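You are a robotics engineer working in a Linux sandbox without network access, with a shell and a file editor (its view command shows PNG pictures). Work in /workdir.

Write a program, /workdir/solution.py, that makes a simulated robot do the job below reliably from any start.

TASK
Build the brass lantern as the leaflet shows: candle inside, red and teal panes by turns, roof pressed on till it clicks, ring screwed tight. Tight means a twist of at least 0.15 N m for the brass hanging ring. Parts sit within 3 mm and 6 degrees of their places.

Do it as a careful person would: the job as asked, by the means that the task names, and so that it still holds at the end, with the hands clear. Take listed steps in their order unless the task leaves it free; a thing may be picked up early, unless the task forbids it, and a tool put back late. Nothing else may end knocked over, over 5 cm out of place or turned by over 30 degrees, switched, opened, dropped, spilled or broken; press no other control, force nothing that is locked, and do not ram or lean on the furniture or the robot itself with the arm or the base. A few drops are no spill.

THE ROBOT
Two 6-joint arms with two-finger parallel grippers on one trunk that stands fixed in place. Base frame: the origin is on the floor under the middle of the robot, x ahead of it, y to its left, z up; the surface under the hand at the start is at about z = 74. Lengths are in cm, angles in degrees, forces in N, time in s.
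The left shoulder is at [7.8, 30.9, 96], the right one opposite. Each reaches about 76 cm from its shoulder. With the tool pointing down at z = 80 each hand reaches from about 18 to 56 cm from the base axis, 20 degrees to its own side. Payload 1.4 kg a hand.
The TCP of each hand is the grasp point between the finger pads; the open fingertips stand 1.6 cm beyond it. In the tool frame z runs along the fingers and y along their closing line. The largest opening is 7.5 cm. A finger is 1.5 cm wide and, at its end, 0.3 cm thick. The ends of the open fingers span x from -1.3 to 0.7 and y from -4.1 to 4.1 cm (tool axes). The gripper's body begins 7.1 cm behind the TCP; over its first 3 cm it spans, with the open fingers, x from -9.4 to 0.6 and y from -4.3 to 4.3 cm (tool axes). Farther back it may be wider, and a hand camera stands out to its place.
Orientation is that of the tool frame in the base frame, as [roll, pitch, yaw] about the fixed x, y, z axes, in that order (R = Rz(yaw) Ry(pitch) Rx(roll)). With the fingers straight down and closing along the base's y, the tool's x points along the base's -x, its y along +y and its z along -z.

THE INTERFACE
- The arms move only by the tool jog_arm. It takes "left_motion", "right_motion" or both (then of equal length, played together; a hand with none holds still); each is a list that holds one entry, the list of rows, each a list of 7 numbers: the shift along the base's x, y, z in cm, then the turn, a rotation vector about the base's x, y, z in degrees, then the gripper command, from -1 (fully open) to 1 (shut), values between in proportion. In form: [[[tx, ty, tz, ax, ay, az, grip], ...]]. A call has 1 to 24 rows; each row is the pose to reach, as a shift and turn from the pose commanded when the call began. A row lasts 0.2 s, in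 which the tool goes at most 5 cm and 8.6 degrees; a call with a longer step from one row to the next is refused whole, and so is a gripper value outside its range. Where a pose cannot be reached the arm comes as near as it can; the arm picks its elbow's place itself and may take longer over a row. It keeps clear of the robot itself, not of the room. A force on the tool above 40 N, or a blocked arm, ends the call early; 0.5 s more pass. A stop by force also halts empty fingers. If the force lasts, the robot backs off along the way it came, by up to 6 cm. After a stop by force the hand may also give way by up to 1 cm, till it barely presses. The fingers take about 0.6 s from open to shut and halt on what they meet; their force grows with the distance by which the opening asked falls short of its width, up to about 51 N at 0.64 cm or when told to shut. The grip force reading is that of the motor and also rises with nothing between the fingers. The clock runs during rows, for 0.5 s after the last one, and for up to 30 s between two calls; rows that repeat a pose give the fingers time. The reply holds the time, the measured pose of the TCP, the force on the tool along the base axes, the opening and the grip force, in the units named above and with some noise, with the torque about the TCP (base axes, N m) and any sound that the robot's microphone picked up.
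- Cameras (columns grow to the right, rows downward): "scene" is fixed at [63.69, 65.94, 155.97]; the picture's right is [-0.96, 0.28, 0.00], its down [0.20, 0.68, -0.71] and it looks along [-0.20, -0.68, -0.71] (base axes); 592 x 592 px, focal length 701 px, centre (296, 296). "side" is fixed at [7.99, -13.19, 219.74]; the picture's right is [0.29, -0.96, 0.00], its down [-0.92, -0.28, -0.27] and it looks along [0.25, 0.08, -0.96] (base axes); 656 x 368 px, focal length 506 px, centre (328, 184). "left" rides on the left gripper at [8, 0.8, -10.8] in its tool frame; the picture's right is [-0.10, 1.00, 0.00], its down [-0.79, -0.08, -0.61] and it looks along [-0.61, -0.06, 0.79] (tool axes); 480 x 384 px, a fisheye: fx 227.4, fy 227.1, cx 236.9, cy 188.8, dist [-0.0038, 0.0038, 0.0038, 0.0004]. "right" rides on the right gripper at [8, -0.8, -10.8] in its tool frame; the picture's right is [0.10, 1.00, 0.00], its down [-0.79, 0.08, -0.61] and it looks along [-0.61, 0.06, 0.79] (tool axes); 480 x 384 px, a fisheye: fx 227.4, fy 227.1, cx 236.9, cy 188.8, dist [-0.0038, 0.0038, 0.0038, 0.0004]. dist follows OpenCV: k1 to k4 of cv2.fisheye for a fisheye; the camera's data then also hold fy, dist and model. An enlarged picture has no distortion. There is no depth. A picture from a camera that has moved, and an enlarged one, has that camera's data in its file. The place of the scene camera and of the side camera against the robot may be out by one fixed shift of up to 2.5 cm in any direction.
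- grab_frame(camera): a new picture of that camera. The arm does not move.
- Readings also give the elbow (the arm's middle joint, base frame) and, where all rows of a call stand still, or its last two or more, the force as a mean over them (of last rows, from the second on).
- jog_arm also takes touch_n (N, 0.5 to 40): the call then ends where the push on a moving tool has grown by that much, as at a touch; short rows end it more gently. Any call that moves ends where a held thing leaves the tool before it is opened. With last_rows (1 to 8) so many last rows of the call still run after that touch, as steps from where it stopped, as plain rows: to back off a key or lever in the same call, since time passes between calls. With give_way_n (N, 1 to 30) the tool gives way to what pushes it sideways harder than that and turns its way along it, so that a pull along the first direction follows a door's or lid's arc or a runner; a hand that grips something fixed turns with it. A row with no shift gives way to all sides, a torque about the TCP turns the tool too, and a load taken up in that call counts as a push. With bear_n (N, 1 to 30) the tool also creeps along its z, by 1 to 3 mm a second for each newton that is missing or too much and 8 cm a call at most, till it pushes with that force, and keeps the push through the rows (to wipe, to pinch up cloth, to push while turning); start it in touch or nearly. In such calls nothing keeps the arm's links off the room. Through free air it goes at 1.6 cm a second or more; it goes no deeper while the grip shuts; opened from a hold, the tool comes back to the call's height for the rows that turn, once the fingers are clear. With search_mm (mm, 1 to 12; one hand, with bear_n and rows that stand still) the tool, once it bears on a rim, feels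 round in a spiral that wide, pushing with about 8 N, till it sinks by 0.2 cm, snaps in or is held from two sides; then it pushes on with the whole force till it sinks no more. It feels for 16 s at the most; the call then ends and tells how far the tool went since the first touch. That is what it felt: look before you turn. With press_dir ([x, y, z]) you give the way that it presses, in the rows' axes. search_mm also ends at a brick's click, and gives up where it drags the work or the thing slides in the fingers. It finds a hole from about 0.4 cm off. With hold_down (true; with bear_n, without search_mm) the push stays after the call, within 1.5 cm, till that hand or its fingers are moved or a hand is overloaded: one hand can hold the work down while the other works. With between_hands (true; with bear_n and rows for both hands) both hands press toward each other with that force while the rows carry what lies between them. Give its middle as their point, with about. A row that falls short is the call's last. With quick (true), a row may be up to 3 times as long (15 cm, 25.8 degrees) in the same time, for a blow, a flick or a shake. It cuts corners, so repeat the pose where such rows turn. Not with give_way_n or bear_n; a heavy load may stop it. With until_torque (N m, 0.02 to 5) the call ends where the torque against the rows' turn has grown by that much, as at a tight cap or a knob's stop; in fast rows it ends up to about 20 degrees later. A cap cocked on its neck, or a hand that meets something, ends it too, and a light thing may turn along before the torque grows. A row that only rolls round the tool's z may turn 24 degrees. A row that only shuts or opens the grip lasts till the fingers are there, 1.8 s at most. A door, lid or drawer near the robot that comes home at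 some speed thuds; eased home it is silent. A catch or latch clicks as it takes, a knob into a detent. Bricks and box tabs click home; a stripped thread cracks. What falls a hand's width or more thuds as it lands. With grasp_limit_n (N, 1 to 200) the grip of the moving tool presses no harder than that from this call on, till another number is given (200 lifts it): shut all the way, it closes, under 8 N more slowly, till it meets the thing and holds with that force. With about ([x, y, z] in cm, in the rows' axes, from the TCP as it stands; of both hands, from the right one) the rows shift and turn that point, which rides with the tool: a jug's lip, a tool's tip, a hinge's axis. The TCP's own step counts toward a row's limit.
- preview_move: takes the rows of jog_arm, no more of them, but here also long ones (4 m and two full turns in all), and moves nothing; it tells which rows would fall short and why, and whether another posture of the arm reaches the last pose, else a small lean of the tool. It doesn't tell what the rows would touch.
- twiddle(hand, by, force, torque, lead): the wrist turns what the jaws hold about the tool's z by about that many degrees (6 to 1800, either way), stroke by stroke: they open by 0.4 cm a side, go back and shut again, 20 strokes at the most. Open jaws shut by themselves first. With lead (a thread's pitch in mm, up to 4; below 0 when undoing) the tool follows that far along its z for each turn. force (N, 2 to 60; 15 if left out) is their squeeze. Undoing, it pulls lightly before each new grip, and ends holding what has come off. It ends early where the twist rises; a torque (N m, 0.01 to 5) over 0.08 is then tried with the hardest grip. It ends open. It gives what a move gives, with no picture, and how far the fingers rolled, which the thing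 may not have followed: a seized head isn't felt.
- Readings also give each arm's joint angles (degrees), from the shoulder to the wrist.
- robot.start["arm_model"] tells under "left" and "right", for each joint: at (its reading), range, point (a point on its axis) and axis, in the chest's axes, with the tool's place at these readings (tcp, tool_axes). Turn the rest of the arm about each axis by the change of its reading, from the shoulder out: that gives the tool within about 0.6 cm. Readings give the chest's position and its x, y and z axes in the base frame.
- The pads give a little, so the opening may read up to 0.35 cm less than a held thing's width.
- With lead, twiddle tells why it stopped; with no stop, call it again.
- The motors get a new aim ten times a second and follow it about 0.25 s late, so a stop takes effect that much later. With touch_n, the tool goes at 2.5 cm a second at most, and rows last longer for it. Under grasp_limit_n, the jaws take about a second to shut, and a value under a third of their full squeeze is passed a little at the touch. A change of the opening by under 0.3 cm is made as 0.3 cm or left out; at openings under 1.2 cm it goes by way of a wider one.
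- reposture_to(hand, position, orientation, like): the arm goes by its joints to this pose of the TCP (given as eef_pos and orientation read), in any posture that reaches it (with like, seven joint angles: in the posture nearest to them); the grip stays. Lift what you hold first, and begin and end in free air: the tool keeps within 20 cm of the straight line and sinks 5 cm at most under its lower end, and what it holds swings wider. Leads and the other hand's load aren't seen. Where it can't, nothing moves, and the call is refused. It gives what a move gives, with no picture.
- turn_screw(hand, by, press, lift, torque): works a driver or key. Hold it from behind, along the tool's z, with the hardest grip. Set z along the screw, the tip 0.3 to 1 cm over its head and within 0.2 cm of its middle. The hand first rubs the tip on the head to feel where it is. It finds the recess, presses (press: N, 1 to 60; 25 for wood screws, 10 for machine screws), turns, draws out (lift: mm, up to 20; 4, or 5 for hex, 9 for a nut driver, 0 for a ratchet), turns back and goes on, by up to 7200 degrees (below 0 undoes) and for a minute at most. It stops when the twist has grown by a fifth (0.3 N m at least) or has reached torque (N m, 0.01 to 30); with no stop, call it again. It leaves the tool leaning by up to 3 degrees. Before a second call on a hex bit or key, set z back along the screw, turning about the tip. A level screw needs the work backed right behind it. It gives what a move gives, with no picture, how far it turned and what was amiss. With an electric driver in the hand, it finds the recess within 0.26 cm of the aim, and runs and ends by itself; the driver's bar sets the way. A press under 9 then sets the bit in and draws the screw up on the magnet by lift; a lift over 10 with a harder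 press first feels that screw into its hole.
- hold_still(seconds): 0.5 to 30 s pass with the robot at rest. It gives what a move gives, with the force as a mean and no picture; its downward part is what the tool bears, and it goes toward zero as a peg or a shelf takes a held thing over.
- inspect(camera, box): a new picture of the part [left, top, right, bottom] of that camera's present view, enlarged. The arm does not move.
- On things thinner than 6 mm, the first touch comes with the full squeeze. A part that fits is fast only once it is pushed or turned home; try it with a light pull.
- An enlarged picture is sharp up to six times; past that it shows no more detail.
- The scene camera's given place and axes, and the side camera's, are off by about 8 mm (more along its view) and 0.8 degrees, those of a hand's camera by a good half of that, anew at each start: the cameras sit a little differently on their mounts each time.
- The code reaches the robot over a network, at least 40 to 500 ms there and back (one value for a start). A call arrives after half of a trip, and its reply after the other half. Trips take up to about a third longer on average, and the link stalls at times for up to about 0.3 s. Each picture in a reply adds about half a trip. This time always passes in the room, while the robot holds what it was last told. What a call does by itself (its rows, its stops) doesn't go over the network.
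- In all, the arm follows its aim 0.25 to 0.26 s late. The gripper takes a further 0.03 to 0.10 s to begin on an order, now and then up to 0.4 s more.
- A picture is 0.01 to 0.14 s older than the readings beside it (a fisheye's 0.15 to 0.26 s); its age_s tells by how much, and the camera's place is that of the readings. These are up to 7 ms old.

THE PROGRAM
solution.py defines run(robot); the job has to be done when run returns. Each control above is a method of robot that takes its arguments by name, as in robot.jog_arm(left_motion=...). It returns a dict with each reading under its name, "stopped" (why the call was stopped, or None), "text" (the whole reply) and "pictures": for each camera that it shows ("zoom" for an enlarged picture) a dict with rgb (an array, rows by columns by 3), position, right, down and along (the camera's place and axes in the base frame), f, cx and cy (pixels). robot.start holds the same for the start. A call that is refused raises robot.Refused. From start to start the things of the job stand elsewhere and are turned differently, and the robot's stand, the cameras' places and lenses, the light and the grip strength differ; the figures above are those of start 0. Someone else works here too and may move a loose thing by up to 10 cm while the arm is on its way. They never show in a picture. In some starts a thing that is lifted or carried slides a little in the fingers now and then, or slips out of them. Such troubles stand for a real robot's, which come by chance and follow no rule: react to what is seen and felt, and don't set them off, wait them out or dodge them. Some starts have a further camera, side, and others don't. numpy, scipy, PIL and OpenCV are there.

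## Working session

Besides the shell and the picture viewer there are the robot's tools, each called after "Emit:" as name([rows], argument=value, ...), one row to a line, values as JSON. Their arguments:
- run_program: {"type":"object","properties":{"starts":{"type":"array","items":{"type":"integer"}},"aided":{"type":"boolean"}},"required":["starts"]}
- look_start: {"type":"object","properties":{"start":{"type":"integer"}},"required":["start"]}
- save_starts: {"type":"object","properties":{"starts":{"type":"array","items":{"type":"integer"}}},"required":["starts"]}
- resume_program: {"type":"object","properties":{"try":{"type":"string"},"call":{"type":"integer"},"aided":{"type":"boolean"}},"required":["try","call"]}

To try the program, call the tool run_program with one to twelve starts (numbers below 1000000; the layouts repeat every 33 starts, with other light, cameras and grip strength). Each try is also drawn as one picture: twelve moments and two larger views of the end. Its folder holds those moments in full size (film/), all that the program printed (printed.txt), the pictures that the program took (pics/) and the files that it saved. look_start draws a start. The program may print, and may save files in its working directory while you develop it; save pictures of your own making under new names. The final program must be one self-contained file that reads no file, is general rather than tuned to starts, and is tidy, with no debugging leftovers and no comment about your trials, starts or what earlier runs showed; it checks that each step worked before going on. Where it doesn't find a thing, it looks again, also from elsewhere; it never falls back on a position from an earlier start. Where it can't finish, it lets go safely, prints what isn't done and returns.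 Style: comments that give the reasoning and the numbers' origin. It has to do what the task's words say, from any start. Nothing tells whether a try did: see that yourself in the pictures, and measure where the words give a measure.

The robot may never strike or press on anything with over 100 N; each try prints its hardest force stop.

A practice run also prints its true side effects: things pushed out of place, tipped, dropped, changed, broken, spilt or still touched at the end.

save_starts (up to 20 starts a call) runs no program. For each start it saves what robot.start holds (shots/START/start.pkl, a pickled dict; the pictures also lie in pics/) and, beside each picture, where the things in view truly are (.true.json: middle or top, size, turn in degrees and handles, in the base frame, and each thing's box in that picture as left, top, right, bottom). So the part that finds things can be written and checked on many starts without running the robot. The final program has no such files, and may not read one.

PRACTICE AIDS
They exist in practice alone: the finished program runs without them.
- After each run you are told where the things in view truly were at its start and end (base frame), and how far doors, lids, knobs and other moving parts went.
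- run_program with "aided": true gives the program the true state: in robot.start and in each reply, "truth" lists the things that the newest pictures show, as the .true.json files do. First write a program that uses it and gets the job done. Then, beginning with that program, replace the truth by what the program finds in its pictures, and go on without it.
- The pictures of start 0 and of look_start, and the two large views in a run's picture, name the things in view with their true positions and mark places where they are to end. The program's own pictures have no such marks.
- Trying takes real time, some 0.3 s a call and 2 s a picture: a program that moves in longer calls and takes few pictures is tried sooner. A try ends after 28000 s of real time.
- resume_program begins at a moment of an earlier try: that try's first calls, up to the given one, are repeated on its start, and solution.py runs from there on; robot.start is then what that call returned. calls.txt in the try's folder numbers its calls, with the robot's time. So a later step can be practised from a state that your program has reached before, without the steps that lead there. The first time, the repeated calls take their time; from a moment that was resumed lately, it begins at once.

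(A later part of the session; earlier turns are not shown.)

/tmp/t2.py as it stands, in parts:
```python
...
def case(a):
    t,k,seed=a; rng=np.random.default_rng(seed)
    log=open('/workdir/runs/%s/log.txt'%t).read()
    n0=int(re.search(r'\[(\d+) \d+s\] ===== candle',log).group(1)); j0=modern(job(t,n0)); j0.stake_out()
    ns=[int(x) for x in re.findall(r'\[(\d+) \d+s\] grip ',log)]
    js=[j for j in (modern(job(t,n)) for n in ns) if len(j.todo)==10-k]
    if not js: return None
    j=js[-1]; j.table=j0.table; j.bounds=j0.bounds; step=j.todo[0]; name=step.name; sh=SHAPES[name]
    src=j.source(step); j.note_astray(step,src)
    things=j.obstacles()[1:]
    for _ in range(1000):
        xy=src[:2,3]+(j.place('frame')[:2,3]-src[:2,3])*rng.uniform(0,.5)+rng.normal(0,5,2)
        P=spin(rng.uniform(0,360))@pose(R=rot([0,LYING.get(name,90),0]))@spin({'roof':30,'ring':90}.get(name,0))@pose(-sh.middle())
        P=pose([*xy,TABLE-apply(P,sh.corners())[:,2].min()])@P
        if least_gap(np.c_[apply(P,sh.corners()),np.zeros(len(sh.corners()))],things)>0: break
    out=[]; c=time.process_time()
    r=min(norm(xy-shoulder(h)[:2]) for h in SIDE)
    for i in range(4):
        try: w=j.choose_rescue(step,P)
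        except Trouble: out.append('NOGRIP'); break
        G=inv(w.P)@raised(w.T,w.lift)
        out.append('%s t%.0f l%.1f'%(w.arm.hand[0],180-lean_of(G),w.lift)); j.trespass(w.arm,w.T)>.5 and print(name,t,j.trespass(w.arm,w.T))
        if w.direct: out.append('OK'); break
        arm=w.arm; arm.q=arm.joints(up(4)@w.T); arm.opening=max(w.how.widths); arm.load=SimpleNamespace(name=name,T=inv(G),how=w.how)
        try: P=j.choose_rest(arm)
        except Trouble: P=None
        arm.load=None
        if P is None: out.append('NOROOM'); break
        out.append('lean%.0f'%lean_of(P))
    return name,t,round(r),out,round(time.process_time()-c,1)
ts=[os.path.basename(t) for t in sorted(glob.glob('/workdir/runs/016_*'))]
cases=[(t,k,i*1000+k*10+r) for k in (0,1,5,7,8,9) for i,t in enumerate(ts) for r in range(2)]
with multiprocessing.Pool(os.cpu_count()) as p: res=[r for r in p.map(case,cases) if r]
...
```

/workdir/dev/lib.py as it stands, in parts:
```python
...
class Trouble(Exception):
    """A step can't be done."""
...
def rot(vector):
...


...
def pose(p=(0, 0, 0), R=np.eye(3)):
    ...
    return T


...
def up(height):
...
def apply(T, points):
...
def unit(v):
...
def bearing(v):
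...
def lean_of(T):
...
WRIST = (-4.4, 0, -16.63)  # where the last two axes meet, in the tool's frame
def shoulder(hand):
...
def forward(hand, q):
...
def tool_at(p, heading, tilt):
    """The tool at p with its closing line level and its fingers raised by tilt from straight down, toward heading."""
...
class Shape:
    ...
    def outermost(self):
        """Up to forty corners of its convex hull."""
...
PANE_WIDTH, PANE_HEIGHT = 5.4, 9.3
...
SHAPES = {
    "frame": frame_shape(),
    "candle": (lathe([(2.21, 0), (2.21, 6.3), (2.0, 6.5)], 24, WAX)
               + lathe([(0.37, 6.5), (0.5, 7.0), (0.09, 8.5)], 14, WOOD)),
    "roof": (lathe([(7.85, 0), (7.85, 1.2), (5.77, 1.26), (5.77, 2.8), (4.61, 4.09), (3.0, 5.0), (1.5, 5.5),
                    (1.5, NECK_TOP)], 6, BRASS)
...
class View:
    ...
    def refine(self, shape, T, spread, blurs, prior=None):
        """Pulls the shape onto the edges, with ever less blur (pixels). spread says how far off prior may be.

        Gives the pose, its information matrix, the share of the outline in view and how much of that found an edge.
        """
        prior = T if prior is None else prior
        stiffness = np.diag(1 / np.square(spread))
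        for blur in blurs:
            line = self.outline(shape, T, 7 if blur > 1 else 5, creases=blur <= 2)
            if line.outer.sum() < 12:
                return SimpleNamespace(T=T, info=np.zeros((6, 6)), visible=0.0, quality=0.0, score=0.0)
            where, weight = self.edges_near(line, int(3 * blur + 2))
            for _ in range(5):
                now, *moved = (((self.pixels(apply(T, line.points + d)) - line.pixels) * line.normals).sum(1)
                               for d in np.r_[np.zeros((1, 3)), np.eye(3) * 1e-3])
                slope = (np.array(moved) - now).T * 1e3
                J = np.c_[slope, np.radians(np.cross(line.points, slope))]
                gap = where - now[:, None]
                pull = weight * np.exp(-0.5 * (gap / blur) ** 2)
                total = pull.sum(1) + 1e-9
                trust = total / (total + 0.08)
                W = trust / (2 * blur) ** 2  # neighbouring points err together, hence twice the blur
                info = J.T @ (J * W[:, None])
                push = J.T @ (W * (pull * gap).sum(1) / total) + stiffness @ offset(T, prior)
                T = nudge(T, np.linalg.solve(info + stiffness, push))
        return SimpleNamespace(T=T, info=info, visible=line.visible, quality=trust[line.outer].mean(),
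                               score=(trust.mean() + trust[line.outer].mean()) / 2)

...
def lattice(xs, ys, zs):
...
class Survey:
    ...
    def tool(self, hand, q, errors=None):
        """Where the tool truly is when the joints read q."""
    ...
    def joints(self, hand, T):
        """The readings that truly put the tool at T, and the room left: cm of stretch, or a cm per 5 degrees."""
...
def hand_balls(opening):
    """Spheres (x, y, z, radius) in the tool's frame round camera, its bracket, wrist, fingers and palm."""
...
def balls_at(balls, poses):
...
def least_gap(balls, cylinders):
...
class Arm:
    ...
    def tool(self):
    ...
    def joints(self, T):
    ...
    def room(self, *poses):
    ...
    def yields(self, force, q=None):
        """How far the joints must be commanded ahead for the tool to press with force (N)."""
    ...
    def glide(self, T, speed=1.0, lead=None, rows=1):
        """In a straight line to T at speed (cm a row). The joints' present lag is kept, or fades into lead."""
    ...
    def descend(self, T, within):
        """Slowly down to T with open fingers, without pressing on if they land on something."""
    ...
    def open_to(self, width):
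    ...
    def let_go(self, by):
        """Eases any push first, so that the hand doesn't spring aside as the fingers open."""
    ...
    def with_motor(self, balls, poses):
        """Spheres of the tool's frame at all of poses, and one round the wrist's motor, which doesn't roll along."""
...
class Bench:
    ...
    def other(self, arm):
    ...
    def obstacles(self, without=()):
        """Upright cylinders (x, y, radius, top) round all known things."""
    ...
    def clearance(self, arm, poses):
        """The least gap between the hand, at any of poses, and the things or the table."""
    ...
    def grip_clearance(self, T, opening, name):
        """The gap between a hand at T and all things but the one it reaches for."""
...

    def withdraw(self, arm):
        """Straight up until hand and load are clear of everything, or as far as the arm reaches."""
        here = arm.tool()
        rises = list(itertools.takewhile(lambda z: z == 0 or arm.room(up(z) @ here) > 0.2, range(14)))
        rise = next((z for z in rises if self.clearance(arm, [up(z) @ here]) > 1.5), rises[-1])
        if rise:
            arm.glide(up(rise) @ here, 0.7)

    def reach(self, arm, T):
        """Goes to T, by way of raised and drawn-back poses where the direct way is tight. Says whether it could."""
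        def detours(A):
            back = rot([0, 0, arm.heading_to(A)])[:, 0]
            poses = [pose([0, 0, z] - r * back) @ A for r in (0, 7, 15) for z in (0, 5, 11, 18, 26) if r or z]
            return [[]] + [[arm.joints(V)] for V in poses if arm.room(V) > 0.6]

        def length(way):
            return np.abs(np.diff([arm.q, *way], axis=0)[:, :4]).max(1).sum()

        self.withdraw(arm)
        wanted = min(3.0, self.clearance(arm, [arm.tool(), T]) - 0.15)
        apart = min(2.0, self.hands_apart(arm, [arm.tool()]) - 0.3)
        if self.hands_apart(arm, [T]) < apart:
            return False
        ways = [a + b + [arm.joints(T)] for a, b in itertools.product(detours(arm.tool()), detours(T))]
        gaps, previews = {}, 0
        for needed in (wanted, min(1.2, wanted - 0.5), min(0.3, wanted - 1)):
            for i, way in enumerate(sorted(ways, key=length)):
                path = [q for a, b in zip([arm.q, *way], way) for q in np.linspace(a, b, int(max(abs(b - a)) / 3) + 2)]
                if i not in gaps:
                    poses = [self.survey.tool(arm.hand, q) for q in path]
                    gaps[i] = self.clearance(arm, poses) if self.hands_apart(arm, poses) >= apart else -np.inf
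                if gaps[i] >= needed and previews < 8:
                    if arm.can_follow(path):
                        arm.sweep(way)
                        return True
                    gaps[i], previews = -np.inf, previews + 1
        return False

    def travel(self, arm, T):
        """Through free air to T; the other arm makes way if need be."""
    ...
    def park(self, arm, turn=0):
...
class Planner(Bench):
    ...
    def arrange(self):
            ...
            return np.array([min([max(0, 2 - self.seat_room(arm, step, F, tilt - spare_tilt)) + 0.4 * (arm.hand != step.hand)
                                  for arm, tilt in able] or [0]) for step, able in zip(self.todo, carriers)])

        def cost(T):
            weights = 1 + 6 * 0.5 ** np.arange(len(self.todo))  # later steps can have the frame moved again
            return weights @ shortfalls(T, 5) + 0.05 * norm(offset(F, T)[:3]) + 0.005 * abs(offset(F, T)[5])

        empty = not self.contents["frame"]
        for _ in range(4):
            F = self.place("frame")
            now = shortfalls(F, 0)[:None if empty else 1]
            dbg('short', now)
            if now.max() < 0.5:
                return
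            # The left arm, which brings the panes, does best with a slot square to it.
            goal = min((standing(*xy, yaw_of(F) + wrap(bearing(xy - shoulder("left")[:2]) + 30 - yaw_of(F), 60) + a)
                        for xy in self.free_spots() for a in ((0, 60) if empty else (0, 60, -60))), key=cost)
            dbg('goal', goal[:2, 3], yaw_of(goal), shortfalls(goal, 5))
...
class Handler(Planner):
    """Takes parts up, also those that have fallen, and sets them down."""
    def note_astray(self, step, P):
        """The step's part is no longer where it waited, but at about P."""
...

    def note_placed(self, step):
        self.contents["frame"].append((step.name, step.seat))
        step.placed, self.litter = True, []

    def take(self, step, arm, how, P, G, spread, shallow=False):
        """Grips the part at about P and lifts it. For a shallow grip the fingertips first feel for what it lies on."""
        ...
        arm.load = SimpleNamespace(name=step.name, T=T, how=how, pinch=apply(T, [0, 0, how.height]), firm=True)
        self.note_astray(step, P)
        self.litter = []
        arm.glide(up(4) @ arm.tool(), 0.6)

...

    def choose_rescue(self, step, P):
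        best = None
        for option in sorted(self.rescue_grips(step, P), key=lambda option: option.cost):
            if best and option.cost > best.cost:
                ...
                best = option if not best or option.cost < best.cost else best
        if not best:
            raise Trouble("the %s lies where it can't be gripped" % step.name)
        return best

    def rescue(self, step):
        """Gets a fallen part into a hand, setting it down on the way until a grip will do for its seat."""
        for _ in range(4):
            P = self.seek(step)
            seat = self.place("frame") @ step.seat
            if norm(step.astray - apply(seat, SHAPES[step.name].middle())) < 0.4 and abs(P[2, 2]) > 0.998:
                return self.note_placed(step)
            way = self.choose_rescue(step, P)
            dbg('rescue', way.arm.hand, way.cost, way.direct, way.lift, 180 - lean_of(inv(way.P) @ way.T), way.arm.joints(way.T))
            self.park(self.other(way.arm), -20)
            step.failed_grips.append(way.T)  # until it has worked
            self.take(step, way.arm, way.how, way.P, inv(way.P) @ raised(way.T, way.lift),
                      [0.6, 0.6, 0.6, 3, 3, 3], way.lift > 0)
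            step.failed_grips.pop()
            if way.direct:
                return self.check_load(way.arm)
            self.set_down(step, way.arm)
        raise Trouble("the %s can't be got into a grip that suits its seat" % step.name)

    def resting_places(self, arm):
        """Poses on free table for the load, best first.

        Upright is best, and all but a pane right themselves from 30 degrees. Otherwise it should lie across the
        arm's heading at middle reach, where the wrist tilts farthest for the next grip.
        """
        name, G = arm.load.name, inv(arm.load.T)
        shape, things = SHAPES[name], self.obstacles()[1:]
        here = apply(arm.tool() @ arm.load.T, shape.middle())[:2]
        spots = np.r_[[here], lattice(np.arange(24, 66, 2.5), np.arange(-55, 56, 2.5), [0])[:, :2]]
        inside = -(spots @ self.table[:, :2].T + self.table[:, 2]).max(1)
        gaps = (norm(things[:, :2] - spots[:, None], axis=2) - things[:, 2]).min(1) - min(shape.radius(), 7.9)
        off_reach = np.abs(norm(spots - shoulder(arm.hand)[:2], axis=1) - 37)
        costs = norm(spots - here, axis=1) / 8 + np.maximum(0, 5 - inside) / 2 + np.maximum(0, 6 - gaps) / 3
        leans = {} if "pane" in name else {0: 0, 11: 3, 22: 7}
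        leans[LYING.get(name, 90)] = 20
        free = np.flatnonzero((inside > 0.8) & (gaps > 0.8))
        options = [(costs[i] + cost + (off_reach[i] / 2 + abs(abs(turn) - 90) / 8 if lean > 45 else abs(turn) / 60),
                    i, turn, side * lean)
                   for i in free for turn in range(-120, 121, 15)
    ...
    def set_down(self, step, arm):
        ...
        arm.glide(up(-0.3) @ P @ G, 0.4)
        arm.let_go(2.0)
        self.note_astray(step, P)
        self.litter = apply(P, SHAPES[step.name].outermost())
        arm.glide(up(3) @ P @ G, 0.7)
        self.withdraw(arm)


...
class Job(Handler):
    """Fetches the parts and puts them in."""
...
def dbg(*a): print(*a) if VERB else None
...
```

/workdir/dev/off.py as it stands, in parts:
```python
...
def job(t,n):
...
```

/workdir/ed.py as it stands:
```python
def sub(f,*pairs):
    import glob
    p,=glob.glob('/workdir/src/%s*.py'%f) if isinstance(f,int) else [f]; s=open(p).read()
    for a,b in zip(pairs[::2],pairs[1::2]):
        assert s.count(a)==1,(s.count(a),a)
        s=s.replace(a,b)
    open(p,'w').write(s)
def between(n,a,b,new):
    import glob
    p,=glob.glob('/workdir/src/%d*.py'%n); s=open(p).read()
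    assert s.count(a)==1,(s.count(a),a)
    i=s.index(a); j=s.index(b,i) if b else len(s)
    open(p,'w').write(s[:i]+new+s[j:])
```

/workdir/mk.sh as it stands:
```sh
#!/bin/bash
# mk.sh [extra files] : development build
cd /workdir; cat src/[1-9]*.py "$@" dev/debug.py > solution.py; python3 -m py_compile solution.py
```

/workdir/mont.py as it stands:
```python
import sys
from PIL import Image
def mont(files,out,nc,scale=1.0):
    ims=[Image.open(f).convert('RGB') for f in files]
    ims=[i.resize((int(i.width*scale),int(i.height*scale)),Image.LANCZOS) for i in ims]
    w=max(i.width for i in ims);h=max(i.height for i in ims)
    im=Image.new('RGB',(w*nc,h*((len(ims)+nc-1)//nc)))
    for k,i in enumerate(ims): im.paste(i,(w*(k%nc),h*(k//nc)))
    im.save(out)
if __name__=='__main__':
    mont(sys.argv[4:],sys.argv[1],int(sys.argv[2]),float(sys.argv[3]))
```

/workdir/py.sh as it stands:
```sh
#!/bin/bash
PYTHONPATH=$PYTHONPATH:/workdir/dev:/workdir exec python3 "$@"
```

```bash
cd /workdir && cat > /tmp/e.py <<'E'
from ed import *
sub(8,'''    def choose_rescue(self, step, P):
''','''    def choose_rescue(self, step, P):
        """The best of those grips for which hand and fingers have room, or None."""
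''','''        if not best:
            raise Trouble("the %s lies where it can't be gripped" % step.name)
        return best
''','''        return best

    def helpful_shifts(self, step, P):
        """Shifts over free table, shortest first, after which a part at P could be gripped."""
        shape, things = SHAPES[step.name], self.obstacles(without=["litter"])[1:]
        points = np.r_[shape.outermost(), shape.ends.mean(1)[::len(shape.ends) // 40 + 1]]
        balls = np.c_[points, np.zeros(len(points))]

        def gap(shift):
            return least_gap(balls_at(balls, [pose(k * shift) @ P for k in np.linspace(0.1, 1, 10)]), things)

        def off_table(shift):
            return (self.table @ [*(step.astray + shift)[:2], 1]).max()

        for length, angle in itertools.product((4, 8, 13, 19), range(0, 360, 20)):
            shift = rot([0, 0, angle])[:, 0] * length
            if gap(shift) > min(0.3, gap(0 * shift) - 0.1) and off_table(shift) < max(-2, off_table(0 * shift)):
                if all(self.choose_rescue(step, pose(k * shift) @ P) for k in (1, 0.75)):  # it may lag behind
                    yield shift

    def choose_drag(self, step, P):
        """Arm, tool pose and shift. A pane is drawn by fingertips pressed on it, all else is pushed from behind."""
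        corners = apply(P, SHAPES[step.name].corners()) - step.astray
        for shift in self.helpful_shifts(step, P):
            tips = [step.astray + unit(shift) * ((corners @ unit(shift)).min() - 3)]
            if "pane" in step.name:
                tips = apply(P, lattice([0], [0], [PANE_HEIGHT / 2, 2, PANE_HEIGHT - 2])) + [0, 0, 0.15]
            else:
                shift = shift + 3 * unit(shift)
            for tip, turn, tilt, arm in itertools.product(tips, (0, -25, 25, -50, 50), (15, 0, 30, 45),
                                                          self.arms.values()):
                T = tool_at(tip + [0, 0, 0.2], bearing(tip - shoulder(arm.hand)) + turn, tilt) @ up(-1.4)
                way = [pose(k * shift) @ T for k in np.linspace(0, 1, 7)]
                if arm.room(up(5) @ T, *way) > 0.5 and min(self.grip_clearance(W, 2.5, "litter") for W in way) > 0.4:
                    return arm, T, shift
        raise Trouble("the %s lies where it can't be gripped" % step.name)

    def drag(self, step, P):
        arm, T, shift = self.choose_drag(step, P)
        dbg('drag', arm.hand, T[:3, 3], 180 - lean_of(T), shift)
        self.park(self.other(arm), -20)
        arm.open_to(2.5)
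        self.travel(arm, self.above(arm, T))
        arm.descend(T, 0.3)
        push = [0, 0, -6 * ("pane" in step.name)]
        arm.glide(T, lead=arm.yields(push), rows=3)
        arm.glide(pose(shift) @ T, 0.6, arm.yields(push, arm.joints(pose(shift) @ T)))
        self.note_fallen(step, pose(shift) @ P)
        self.withdraw(arm)
''','''            way = self.choose_rescue(step, P)
''','''            way = self.choose_rescue(step, P)
            if not way:
                self.drag(step, P)
                continue
''','''        for _ in range(4):
            P = self.seek''','''        for _ in range(5):
            P = self.seek''',
'''    def note_placed(self''','''    def note_fallen(self, step, P):
        self.note_astray(step, P)
        self.litter = apply(P, SHAPES[step.name].outermost())

    def note_placed(self''',
'''                self.note_astray(step, P)
                self.litter = apply(P, SHAPES[step.name].outermost())
''','''                self.note_fallen(step, P)
''','''        arm.let_go(2.0)
        self.note_astray(step, P)
        self.litter = apply(P, SHAPES[step.name].outermost())
''','''        arm.let_go(2.0)
        self.note_fallen(step, P)
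''')
between(6,'    def withdraw','    def reach','''    def above(self, arm, T):
        """T raised until hand and load are clear of everything, or as far as the arm reaches."""
        poses = [T, *itertools.takewhile(lambda V: arm.room(V) > 0.2, (up(z) @ T for z in range(1, 14)))]
        return next((V for V in poses if self.clearance(arm, [V]) > 1.5), poses[-1])

    def withdraw(self, arm):
        T = self.above(arm, arm.tool())
        if T[2, 3] > arm.tool()[2, 3]:
            arm.glide(T, 0.7)

''')
E
./py.sh /tmp/e.py; python3 - <<'E'
s=open('/tmp/t2.py').read()
s=s.replace("""        try: w=j.choose_rescue(step,P)
        except Trouble: out.append('NOGRIP'); break
""","""        j.note_fallen(step,P); w=j.choose_rescue(step,P)
        if not w:
            try: a,T,sf=j.choose_drag(step,P)
            except Trouble: out.append('NOGRIP'); print(name,t,step.astray,round(time.process_time()-c)); break
            P=pose(sf)@P; out+=['drag','']; continue
        j.litter=[]
""").replace("for k in (0,1,5,7,8,9)","for k in (1,5,7)").replace('range(4):','range(5):')
open('/tmp/t2.py','w').write(s)
E
time timeout 570 ./py.sh /tmp/t2.py | cut -c1-900
```

```text
red pane 016_start17 [41.66 21.87 74.15] 2
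teal pane 016_start11 [73.63 40.63 74.15] 1
teal pane 016_start4 4.844317697731358
teal pane 016_start4 [55.94 38.04 74.15] 1
teal pane 016_start5 2.8821788588334583
teal pane 016_start5 11.366500415006055
teal pane 016_start7 [53.51 11.69 74.15] 1
roof 016_start4 2.1208297369343656
red pane 016_start11 [58.48 11.03 74.15] 2
red pane 016_start15 [48.   11.4  74.15] 0
teal pane 016_start15 [57.62 13.03 74.15] 1
teal pane 016_start16 [73.37 11.15 74.15] 1
teal pane 016_start17 4.724526285056508
[(('red pane', 'NOGRIP', 0), 3), (('red pane', 'OK', 1), 3), (('red pane', 'OK', 2), 16), (('red pane', 'OK', 3), 2), (('roof', 'OK', 2), 12), (('roof', 'OK', 3), 7), (('roof', 'OK', 4), 3), (('teal pane', 'NOGRIP', 0), 5), (('teal pane', 'OK', 2), 14), (('teal pane', 'OK', 3), 3), (('teal pane', 'OK', 4), 1), (('teal pane', 'lean90', 5), 1)] 8.8
real	1m0.340s
user	1m56.062s
sys	0m0.129s
```

```bash
cd /workdir && cat > /tmp/e.py <<'E'
from ed import *
sub(8,'''        for length, angle in itertools.product((4, 8, 13, 19), range(0, 360, 20)):
            shift = rot([0, 0, angle])[:, 0] * length
            if gap(shift) > min(0.3, gap(0 * shift) - 0.1) and off_table(shift) < max(-2, off_table(0 * shift)):
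''','''        for graze, length, angle in itertools.product((0.1, 1.8), (4, 8, 13, 19), range(0, 360, 20)):
            shift = rot([0, 0, angle])[:, 0] * length
            if gap(shift) > min(0.4, gap(0 * shift)) - graze and off_table(shift) < max(-2, off_table(0 * shift)):
''')
E
./py.sh /tmp/e.py; sed -i "s/print(name,t,step.astray,round(time.process_time()-c))/print(name,t,step.astray,round(time.process_time()-c),len(list(j.helpful_shifts(step,P))),j.place('frame')[:2,3],j.place('rack')[:2,3])/; s/for k in (1,5,7)/for k in (1,5)/" /tmp/t2.py; time timeout 570 ./py.sh /tmp/t2.py | cut -c1-900
```

```text
red pane 016_start17 [41.66 21.87 74.15] 13 14 [39.8   9.41] [37.05 36.21]
teal pane 016_start4 4.844317697731358
teal pane 016_start4 [55.94 38.04 74.15] 15 4 [43.18  6.6 ] [45.96 34.57]
teal pane 016_start11 [73.63 40.63 74.15] 3 1 [46.12  3.99] [59.28 31.98]
teal pane 016_start15 [57.62 13.03 74.15] 10 5 [49.99  0.55] [53.03 26.94]
teal pane 016_start16 [73.37 11.15 74.15] 2 0 [41.39 -4.42] [59.48 20.16]
teal pane 016_start17 4.724526285056508
teal pane 016_start5 2.8821788588334583
teal pane 016_start5 11.366500415006055
teal pane 016_start7 [53.51 11.69 74.15] 4 6 [46.33  3.22] [46.05 30.58]
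[(('red pane', 'NOGRIP', 0), 1), (('red pane', 'OK', 1), 3), (('red pane', 'OK', 2), 16), (('red pane', 'OK', 3), 4), (('teal pane', 'NOGRIP', 0), 5), (('teal pane', 'OK', 2), 14), (('teal pane', 'OK', 3), 3), (('teal pane', 'OK', 4), 1), (('teal pane', 'lean90', 5), 1)] 29.5
real	0m58.824s
user	1m54.820s
sys	0m0.345s
```

```bash
cd /workdir && cat > dev/forcedrag.py <<'E'

# dev only: pretends once per part that it can't be gripped
_cr=Handler.choose_rescue
def _fcr(s,step,P):
    flat='pane' not in step.name or (abs(P[2,0])>.99 and step.astray[2]<74.8)
    if flat and not hasattr(step,'dragged'): step.dragged=1; return None
    return _cr(s,step,P)
Handler.choose_rescue=_fcr
E
cat > /tmp/short.py <<'E'

_adv=Job.advance
def _sadv(s):
    if len(s.todo)<=6: s.todo.clear(); return
    _adv(s)
Job.advance=_sadv
DROPS=(1,2,3)
E
./mk.sh dev/drop.py dev/forcedrag.py /tmp/short.py
```

```text
(no output)
```

Emit:
run_program(starts=[7,10], aided=true)

```text
start 7: the program ran to its end; ended at 1413 s after 747 calls; force stops 0; side effects: none; picture: runs/020_start7/film.png
truly, at the start (base frame, cm): brass lantern frame middle [52.4, 5.2, 79.6], turned -40.0 degrees; short battery candle middle [31.7, -7.9, 78.3], turned -115.0 degrees; red glass pane middle [41.5, 38.8, 79.4], turned -92.0 degrees; teal glass pane middle [51.5, 38.5, 79.4], turned -92.0 degrees; red glass pane middle [41.2, 30.8, 79.4], turned -92.0 degrees; teal glass pane middle [51.2, 30.5, 79.4], turned -92.0 degrees; red glass pane middle [41.0, 22.9, 79.4], turned -92.0 degrees; teal glass pane middle [50.9, 22.5, 79.4], turned -92.0 degrees; red glass bead middle [38.5, -16.1, 75.2], turned -169.0 degrees; brass lantern roof middle [56.4, -15.7, 79.3], turned 89.0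 degrees; brass hanging ring middle [39.2, -27.9, 76.6], turned 107.0 degrees; pane rack middle [46.2, 30.7, 75.1], turned -92.0 degrees
truly, at the end (base frame, cm): brass lantern frame middle [40.5, 5.8, 79.6], turned -62.0 degrees; short battery candle middle [40.5, 5.9, 80.1], turned -127.0 degrees; red glass pane middle [45.4, 2.7, 80.4], turned 57.0 degrees; teal glass pane middle [49.0, 39.1, 79.4], turned -89.0 degrees; red glass pane middle [35.3, 3.1, 80.4], turned -62.0 degrees; teal glass pane middle [49.6, 30.9, 79.4], turned -89.0 degrees; red glass pane middle [40.7, 11.6, 80.4], turned 178.0 degrees; teal glass pane middle [50.1, 23.0, 79.4], turned -89.0 degrees; red glass bead middle [38.5, -16.1, 75.2], turned -169.0 degrees; brass lantern roof middle [56.4, -15.7, 79.3], turned 89.0 degrees; brass hanging ring middle [39.2, -27.9, 76.6], turned 107.0 degrees; pane rack middle [44.5, 30.8, 75.1], turned -89.0 degrees
Trying again: the candle has slipped
Trying again: the held thing left the tool
Trying again: the held thing left the tool
Trying again: the left hand met something
Trying again: the left hand met something
Trying again: the left arm fell short
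Trying again: the left arm fell short
Trying again: the left arm fell short
Trying again: the held thing left the tool

start 10: the program ran to its end; ended at 794 s after 443 calls; force stops 0; side effects: none; picture: runs/020_start10/film.png
truly, at the start (base frame, cm): brass lantern frame middle [38.6, -7.0, 79.6], turned -52.0 degrees; short battery candle middle [35.7, -25.5, 78.3], turned -128.0 degrees; red glass pane middle [51.6, 29.5, 79.4], turned -116.0 degrees; teal glass pane middle [60.6, 25.1, 79.4], turned -116.0 degrees; red glass pane middle [48.1, 22.3, 79.4], turned -116.0 degrees; teal glass pane middle [57.1, 17.9, 79.4], turned -116.0 degrees; red glass pane middle [44.6, 15.1, 79.4], turned -116.0 degrees; teal glass pane middle [53.6, 10.7, 79.4], turned -116.0 degrees; red glass bead middle [42.1, -53.3, 75.2], turned 28.0 degrees; brass lantern roof middle [55.4, -37.5, 79.3], turned -72.0 degrees; brass hanging ring middle [35.2, -38.5, 76.6], turned -115.0 degrees; green china spoon middle [48.9, 73.2, 80.3], turned -90.0 degrees; fox lid middle [28.0, 77.0, 75.8], turned -84.0 degrees; bunny lid middle [39.0, 77.0, 76.2], turned -102.0 degrees; pane rack middle [52.6, 20.1, 75.1], turned -116.0 degrees; orange china spoon middle [48.9, 78.4, 80.3], turned -90.0 degrees
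truly, at the end (base frame, cm): brass lantern frame middle [38.9, -4.7, 79.6], turned -77.0 degrees; short battery candle middle [38.9, -4.6, 80.1], turned -129.0 degrees; red glass pane middle [37.2, -10.2, 80.4], turned 163.0 degrees; teal glass pane middle [60.6, 25.2, 79.4], turned -116.0 degrees; red glass pane middle [34.9, -0.4, 80.4], turned 43.0 degrees; teal glass pane middle [57.1, 18.0, 79.4], turned -116.0 degrees; red glass pane middle [44.5, -3.3, 80.4], turned -77.0 degrees; teal glass pane middle [53.6, 10.8, 79.4], turned -116.0 degrees; red glass bead middle [42.1, -53.3, 75.2], turned 28.0 degrees; brass lantern roof middle [55.4, -37.5, 79.3], turned -72.0 degrees; brass hanging ring middle [35.2, -38.5, 76.6], turned -115.0 degrees; pane rack middle [52.6, 20.1, 75.1], turned -116.0 degrees
Trying again: the held thing left the tool
Trying again: the red pane lies where it can't be gripped
Trying again: the held thing left the tool
Trying again: the held thing left the tool
```

```bash
cd /workdir; for t in 7 10; do echo == $t; grep -E "DROP|TRUTH|rescue|set_down|drag|TROUBLE [^t]|TROUBLE the [^h]|GAVEUP|real|!! jog" runs/020_start$t/log.txt | cut -c1-130; done; grep -m1 -B2 "out of reach" runs/020_start7/log.txt | cut -c1-500
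```

```text
== 7
[102 143s] TROUBLE the candle has slipped
[104 146s] set_down [34.  -7.5 74. ] 0.0 [ 38.29  22.25 117.94  21.04  89.36  -1.16]
[128 176s]  TRUTH [34.4, -7.3, 78.3] 0 -125.0
[128 176s] drag left [28.66 -6.95 80.04] 15.0 [7. 0. 0.]
[147 217s]  TRUTH [40.3, -7.4, 78.3] 0 -127.0
[147 217s] rescue right 0.21 True 0.0 28.0 [ 33.8   26.8  116.22   9.07  92.31   4.71]
[187 297s] DROP red pane [40.43 22.78 93.11]
[190 303s] set_down [29.76 18.36 74.07] 24.66 [ 26.6   15.7  125.1   28.16  91.07   0.36]
[223 350s]  TRUTH [46.0, 23.2, 76.3] 90 -87.0
[223 350s] rescue left 19.56 False 0.0 40.0 [ 15.51  27.47 148.83 -47.41 104.71  11.25]
[237 384s] set_down [33.01 39.4  75.31] 90.0 [ 19.32  22.84 147.45   8.55 139.68  89.88]
[255 412s]  TRUTH [31.8, 34.9, 74.1] 90 -19.0
[255 412s] drag left [30.99 34.62 75.83] 30.0 [2.   3.46 0.  ]
[275 450s]  TRUTH [31.7, 36.2, 74.1] 90 -20.0
[275 450s] rescue left 19.22 False 0.57 84.0 [-26.5   33.43 120.82  29.21  88.16  43.74]
[290 485s] set_down [34.56 21.   74.16] 90.0 [ 45.04  24.87 134.41  20.21  96.99 -86.  ]
[310 520s]  TRUTH [32.0, 17.8, 74.1] 90 139.0
[310 520s] rescue left 7.02 True 1.09 56.0 [ 58.07  41.14 126.18  24.21 123.3  -69.23]
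[358 615s] DROP red pane [40.77 31.23 89.81]
[379 640s]  TRUTH [45.8, 30.9, 76.3] 90 -93.0
[379 640s] rescue left 19.23 False 0.0 40.0 [ -3.37  26.76 151.28 -50.03  86.21  -3.78]
[386 664s] TROUBLE the left hand met something
[407 685s]  TRUTH [44.4, 31.1, 76.3] 90 -89.0
[407 685s] rescue left 21.05 False 0.0 108.0 [ -1.32  36.31 107.26  16.12  91.34  -0.15]
[414 706s] TROUBLE the left hand met something
[432 725s]  TRUTH [44.4, 31.1, 76.3] 90 -89.0
[432 725s] rescue left 21.79 False 0.0 124.0 [ -1.41  29.36 126.29 -11.57  91.16  -0.2 ]
[441 750s] set_down [35.93 -8.6  74.97] 90.0 [  54.03   65.22   56.58   69.57   58.92 -112.24]
[461 792s]  TRUTH [32.3, -9.7, 74.1] 90 107.0
[461 792s] drag left [31.92 -9.12 75.89] 15.0 [4. 0. 0.]
[481 838s]  TRUTH [34.2, -9.5, 74.1] 90 108.0
[481 838s] rescue left 7.25 True 1.06 56.0 [ 74.45  63.14  75.48  41.97 125.7  -87.6 ]
[489 872s] !! jog_arm ["left hand out of reach, approached as far as the arm can: row 7 (row 7: the arm would meet the robot's bod
[489 872s] TROUBLE the left arm fell short
[506 894s]  TRUTH [34.2, -9.5, 74.1] 90 108.0
[506 894s] rescue left 12.03 True 1.04 56.0 [ 74.3   62.81  75.91  41.6  125.17 -87.66]
[513 926s] !! jog_arm ["left hand out of reach, approached as far as the arm can: row 6 (row 6: the arm would meet the robot's bod
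[513 926s] TROUBLE the left arm fell short
[532 950s]  TRUTH [34.2, -9.5, 74.1] 90 108.0
[532 950s] rescue left 17.06 True 1.05 56.0 [ 74.3   62.86  75.81  41.76 125.19 -87.65]
[539 982s] !! jog_arm ["left hand out of reach, approached as far as the arm can: row 7 (row 7: the arm would meet the robot's bod
[539 982s] TROUBLE the left arm fell short
[557 1005s]  TRUTH [34.2, -9.5, 74.1] 90 108.0
[557 1005s] rescue right 18.6 False 0.88 68.0 [ 38.79  26.11 133.23   0.14  97.23  18.85]
[570 1036s] set_down [ 36.04 -13.73  74.16] 90.0 [ 43.89  34.03 114.19  35.19 111.56  97.51]
[586 1060s]  TRUTH [33.4, -9.9, 74.1] 90 36.0
[586 1060s] rescue right 6.79 True 1.09 56.0 [ 60.91  52.65  99.01  45.18 120.17 -62.12]
[630 1158s] DROP red pane [40.13 35.98 91.73]
[661 1212s]  TRUTH [34.2, 39.4, 75.3] 104 -91.0
[661 1212s] rescue left 18.82 False 0.28 88.0 [-21.26  19.58 141.3    2.87  85.03 -21.8 ]
[671 1245s] set_down [35.42 -7.5  74.36] 90.0 [56.42 58.   69.4  51.34 93.14 88.78]
[688 1274s]  TRUTH [32.1, -10.1, 74.1] 90 -58.0
[688 1274s] drag left [31.71 -9.63 75.92] 15.0 [4. 0. 0.]
[708 1322s]  TRUTH [34.2, -9.9, 74.1] 90 -58.0
[708 1322s] rescue left 6.44 True 1.04 56.0 [ 73.77  76.38  46.82  65.2  123.31 -71.4 ]
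[747 1413s] real 1913.93 cpu 256.32
== 10
[123 180s] DROP red pane [44.   13.27 97.67]
[146 205s]  TRUTH [45.1, 15.1, 79.4] 6 -116.0
[146 205s] TROUBLE the red pane lies where it can't be gripped
[173 306s]  TRUTH [45.1, 15.1, 79.4] 6 -116.0
[173 306s] rescue left 0.48 True 0.0 36.0 [ 19.52  27.35 111.09  13.93  87.07  -6.25]
[218 386s] DROP red pane [45.05 13.41 92.29]
[239 412s]  TRUTH [43.7, 23.4, 75.4] 105 -120.0
[239 412s] rescue left 17.42 False 0.3 64.0 [  2.61  28.41 139.89 -23.21  71.97 -22.19]
[249 440s] set_down [35.39 17.98 74.62] 90.0 [   2.39   33.13  117.43   38.08   63.98 -103.12]
[265 464s]  TRUTH [36.4, 22.7, 74.1] 90 167.0
[265 464s] drag left [36.23 22.77 75.92] 15.0 [3.76 1.37 0.  ]
[285 498s]  TRUTH [38.2, 23.3, 74.1] 90 167.0
[285 498s] rescue left 6.56 True 1.08 56.0 [-13.38  53.83  96.63  49.98  60.09  58.87]
[330 588s] DROP red pane [50.15 23.4  89.25]
[351 612s]  TRUTH [54.7, 25.2, 76.3] 90 -117.0
[351 612s] rescue left 17.59 False 0.0 44.0 [  0.26  39.23 113.58 -10.52  73.2  -21.53]
[361 637s] set_down [38.07 31.88 74.77] 90.0 [ 26.18  34.38 123.53  31.84 135.89  98.35]
[378 664s]  TRUTH [36.4, 27.4, 74.1] 90 -20.0
[378 664s] drag left [36.2  27.6  75.93] 15.0 [4. 0. 0.]
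[398 701s]  TRUTH [37.4, 27.5, 74.1] 90 -21.0
[398 701s] rescue left 6.34 True 1.09 56.0 [-17.69  59.07  85.73  61.8   64.63  45.53]
[443 794s] real 1311.27 cpu 200.86
[481 838s] rescue left 7.25 True 1.06 56.0 [ 74.45  63.14  75.48  41.97 125.7  -87.6 ]
[488 869s]    locate left red pane 0.93 1.0 [-0.06  0.44  0.57  0.22 -0.55  1.03]
[489 872s] !! jog_arm ["left hand out of reach, approached as far as the arm can: row 7 (row 7: the arm would meet the robot's body; short by 1.0 cm and 0.0 degrees)"]
```

```bash
cd /workdir && grep -E "^\[(146|173) " runs/020_start10/log.txt | cut -c1-170; grep -B4 "TROUBLE the candle" runs/020_start7/log.txt | cut -c1-150; cat > /tmp/w.py <<'E'
from off import *
j=job('020_start7',489)
for h,q in [('left',(74.3,62.8,75.9,41.6,125.2,-87.7)),('left',j.arms['left'].q),('left',(73.77,76.38,46.82,65.2,123.3,-71.4)),('right',(60.9,52.65,99,45.2,120.2,-62.1)),('left',(58.07,41.14,126.18,24.21,123.3,-69.23))]:
    T=forward(h,np.array(q)); print(np.array(q),apply(T,WRIST),j.arms[h].with_motor(hand_balls(7),[T])[-1])
E
./py.sh /tmp/w.py; python3 mont.py /tmp/m.jpg 2 0.55 runs/020_start10/fit/01{46,73}.jpg
```

```text
[146 205s]    make_out left red pane [0.68 0.64 0.63 0.54 0.51 0.42 0.26 0.25] 20 0.92 0.22 0.6 [49.26 14.88 74.27] 95.89 
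[146 205s]  TRUTH [45.1, 15.1, 79.4] 6 -116.0
[146 205s]  SOUGHT [49.26 14.88 74.87] 84.11 [-0.5  -0.86  0.1 ] [-0.87  0.49 -0.09]
[146 205s] TROUBLE the red pane lies where it can't be gripped
[146 205s] ===== red pane
[173 306s]    make_out left red pane [0.8  0.79 0.79 0.78 0.61 0.53 0.48 0.41] 16 0.91 0.81 -0.28 [45.38 15.2  78.95] 174.45 
[173 306s]  TRUTH [45.1, 15.1, 79.4] 6 -116.0
[173 306s]  SOUGHT [45.38 15.2  78.95] 5.55 [ 0.08 -0.05  1.  ] [-0.43 -0.9  -0.01]
[173 306s] rescue left 0.48 True 0.0 36.0 [ 19.52  27.35 111.09  13.93  87.07  -6.25]
[91 123s] grip right 20.0 6.35
[97 134s]    locate right candle 0.83 1.0 [ 0.4   0.36  0.26  0.18 -0.47 -0.01]
[100 141s] shut 4.34 [ 0.16  0.08  0.1  -0.27  0.24 -0.16]
[102 143s]    locate right candle 0.83 0.95 [ 0.02  0.01 -1.33 -0.05 -0.78 -0.09]
[102 143s] TROUBLE the candle has slipped
[ 74.3  62.8  75.9  41.6 125.2 -87.7] [ 18.48 -14.4   86.22] [ 20.37 -21.14  86.18   4.4 ]
[ 74.74  59.68  75.47  44.45 125.46 -87.59] [ 18.21 -14.74  88.79] [ 20.05 -21.49  88.84   4.4 ]
[ 73.77  76.38  46.82  65.2  123.3  -71.4 ] [ 20.08 -18.36  86.5 ] [ 22.01 -25.    85.48   4.4 ]
[ 60.9   52.65  99.    45.2  120.2  -62.1 ] [24.36  2.99 86.22] [27.62  8.84 84.19  4.4 ]
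[ 58.07  41.14 126.18  24.21 123.3  -69.23] [21.4   5.29 86.05] [25.03 -0.54 84.65  4.4 ]
```

View /tmp/m.jpg

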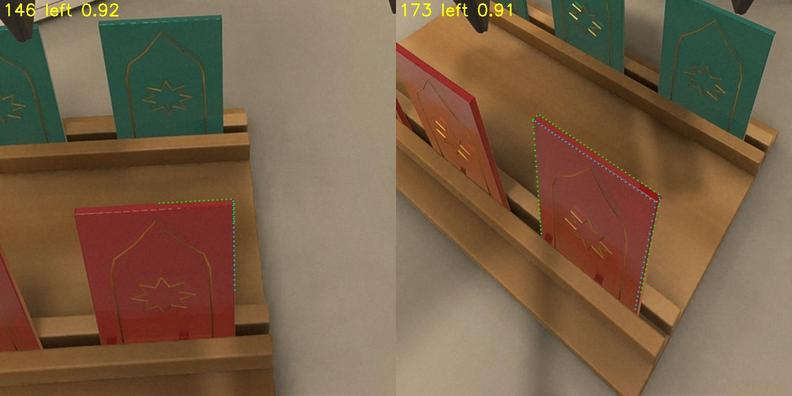

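```bash
cd /workdir && ls && wc -l src/* && cat mk.sh ed.py py.sh
```

```text
__pycache__
dev
ed.py
mk.sh
mont.py
pics
py.sh
rs.sh
runs
shots
solution.py
src
start0
   150 src/1_geometry.py
   139 src/2_shapes.py
   280 src/3_vision.py
   107 src/4_world.py
   194 src/5_arm.py
   306 src/6_bench.py
   185 src/7_plan.py
   339 src/8_rescue.py
   383 src/9_job.py
  2083 total
#!/bin/bash
# mk.sh [extra files] : development build
cd /workdir; cat src/[1-9]*.py "$@" dev/debug.py > solution.py; python3 -m py_compile solution.py
def sub(f,*pairs):
    import glob
    p,=glob.glob('/workdir/src/%s*.py'%f) if isinstance(f,int) else [f]; s=open(p).read()
    for a,b in zip(pairs[::2],pairs[1::2]):
        assert s.count(a)==1,(s.count(a),a)
        s=s.replace(a,b)
    open(p,'w').write(s)
def between(n,a,b,new):
    import glob
    p,=glob.glob('/workdir/src/%d*.py'%n); s=open(p).read()
    assert s.count(a)==1,(s.count(a),a)
    i=s.index(a); j=s.index(b,i) if b else len(s)
    open(p,'w').write(s[:i]+new+s[j:])
#!/bin/bash
PYTHONPATH=$PYTHONPATH:/workdir/dev:/workdir exec python3 "$@"
```

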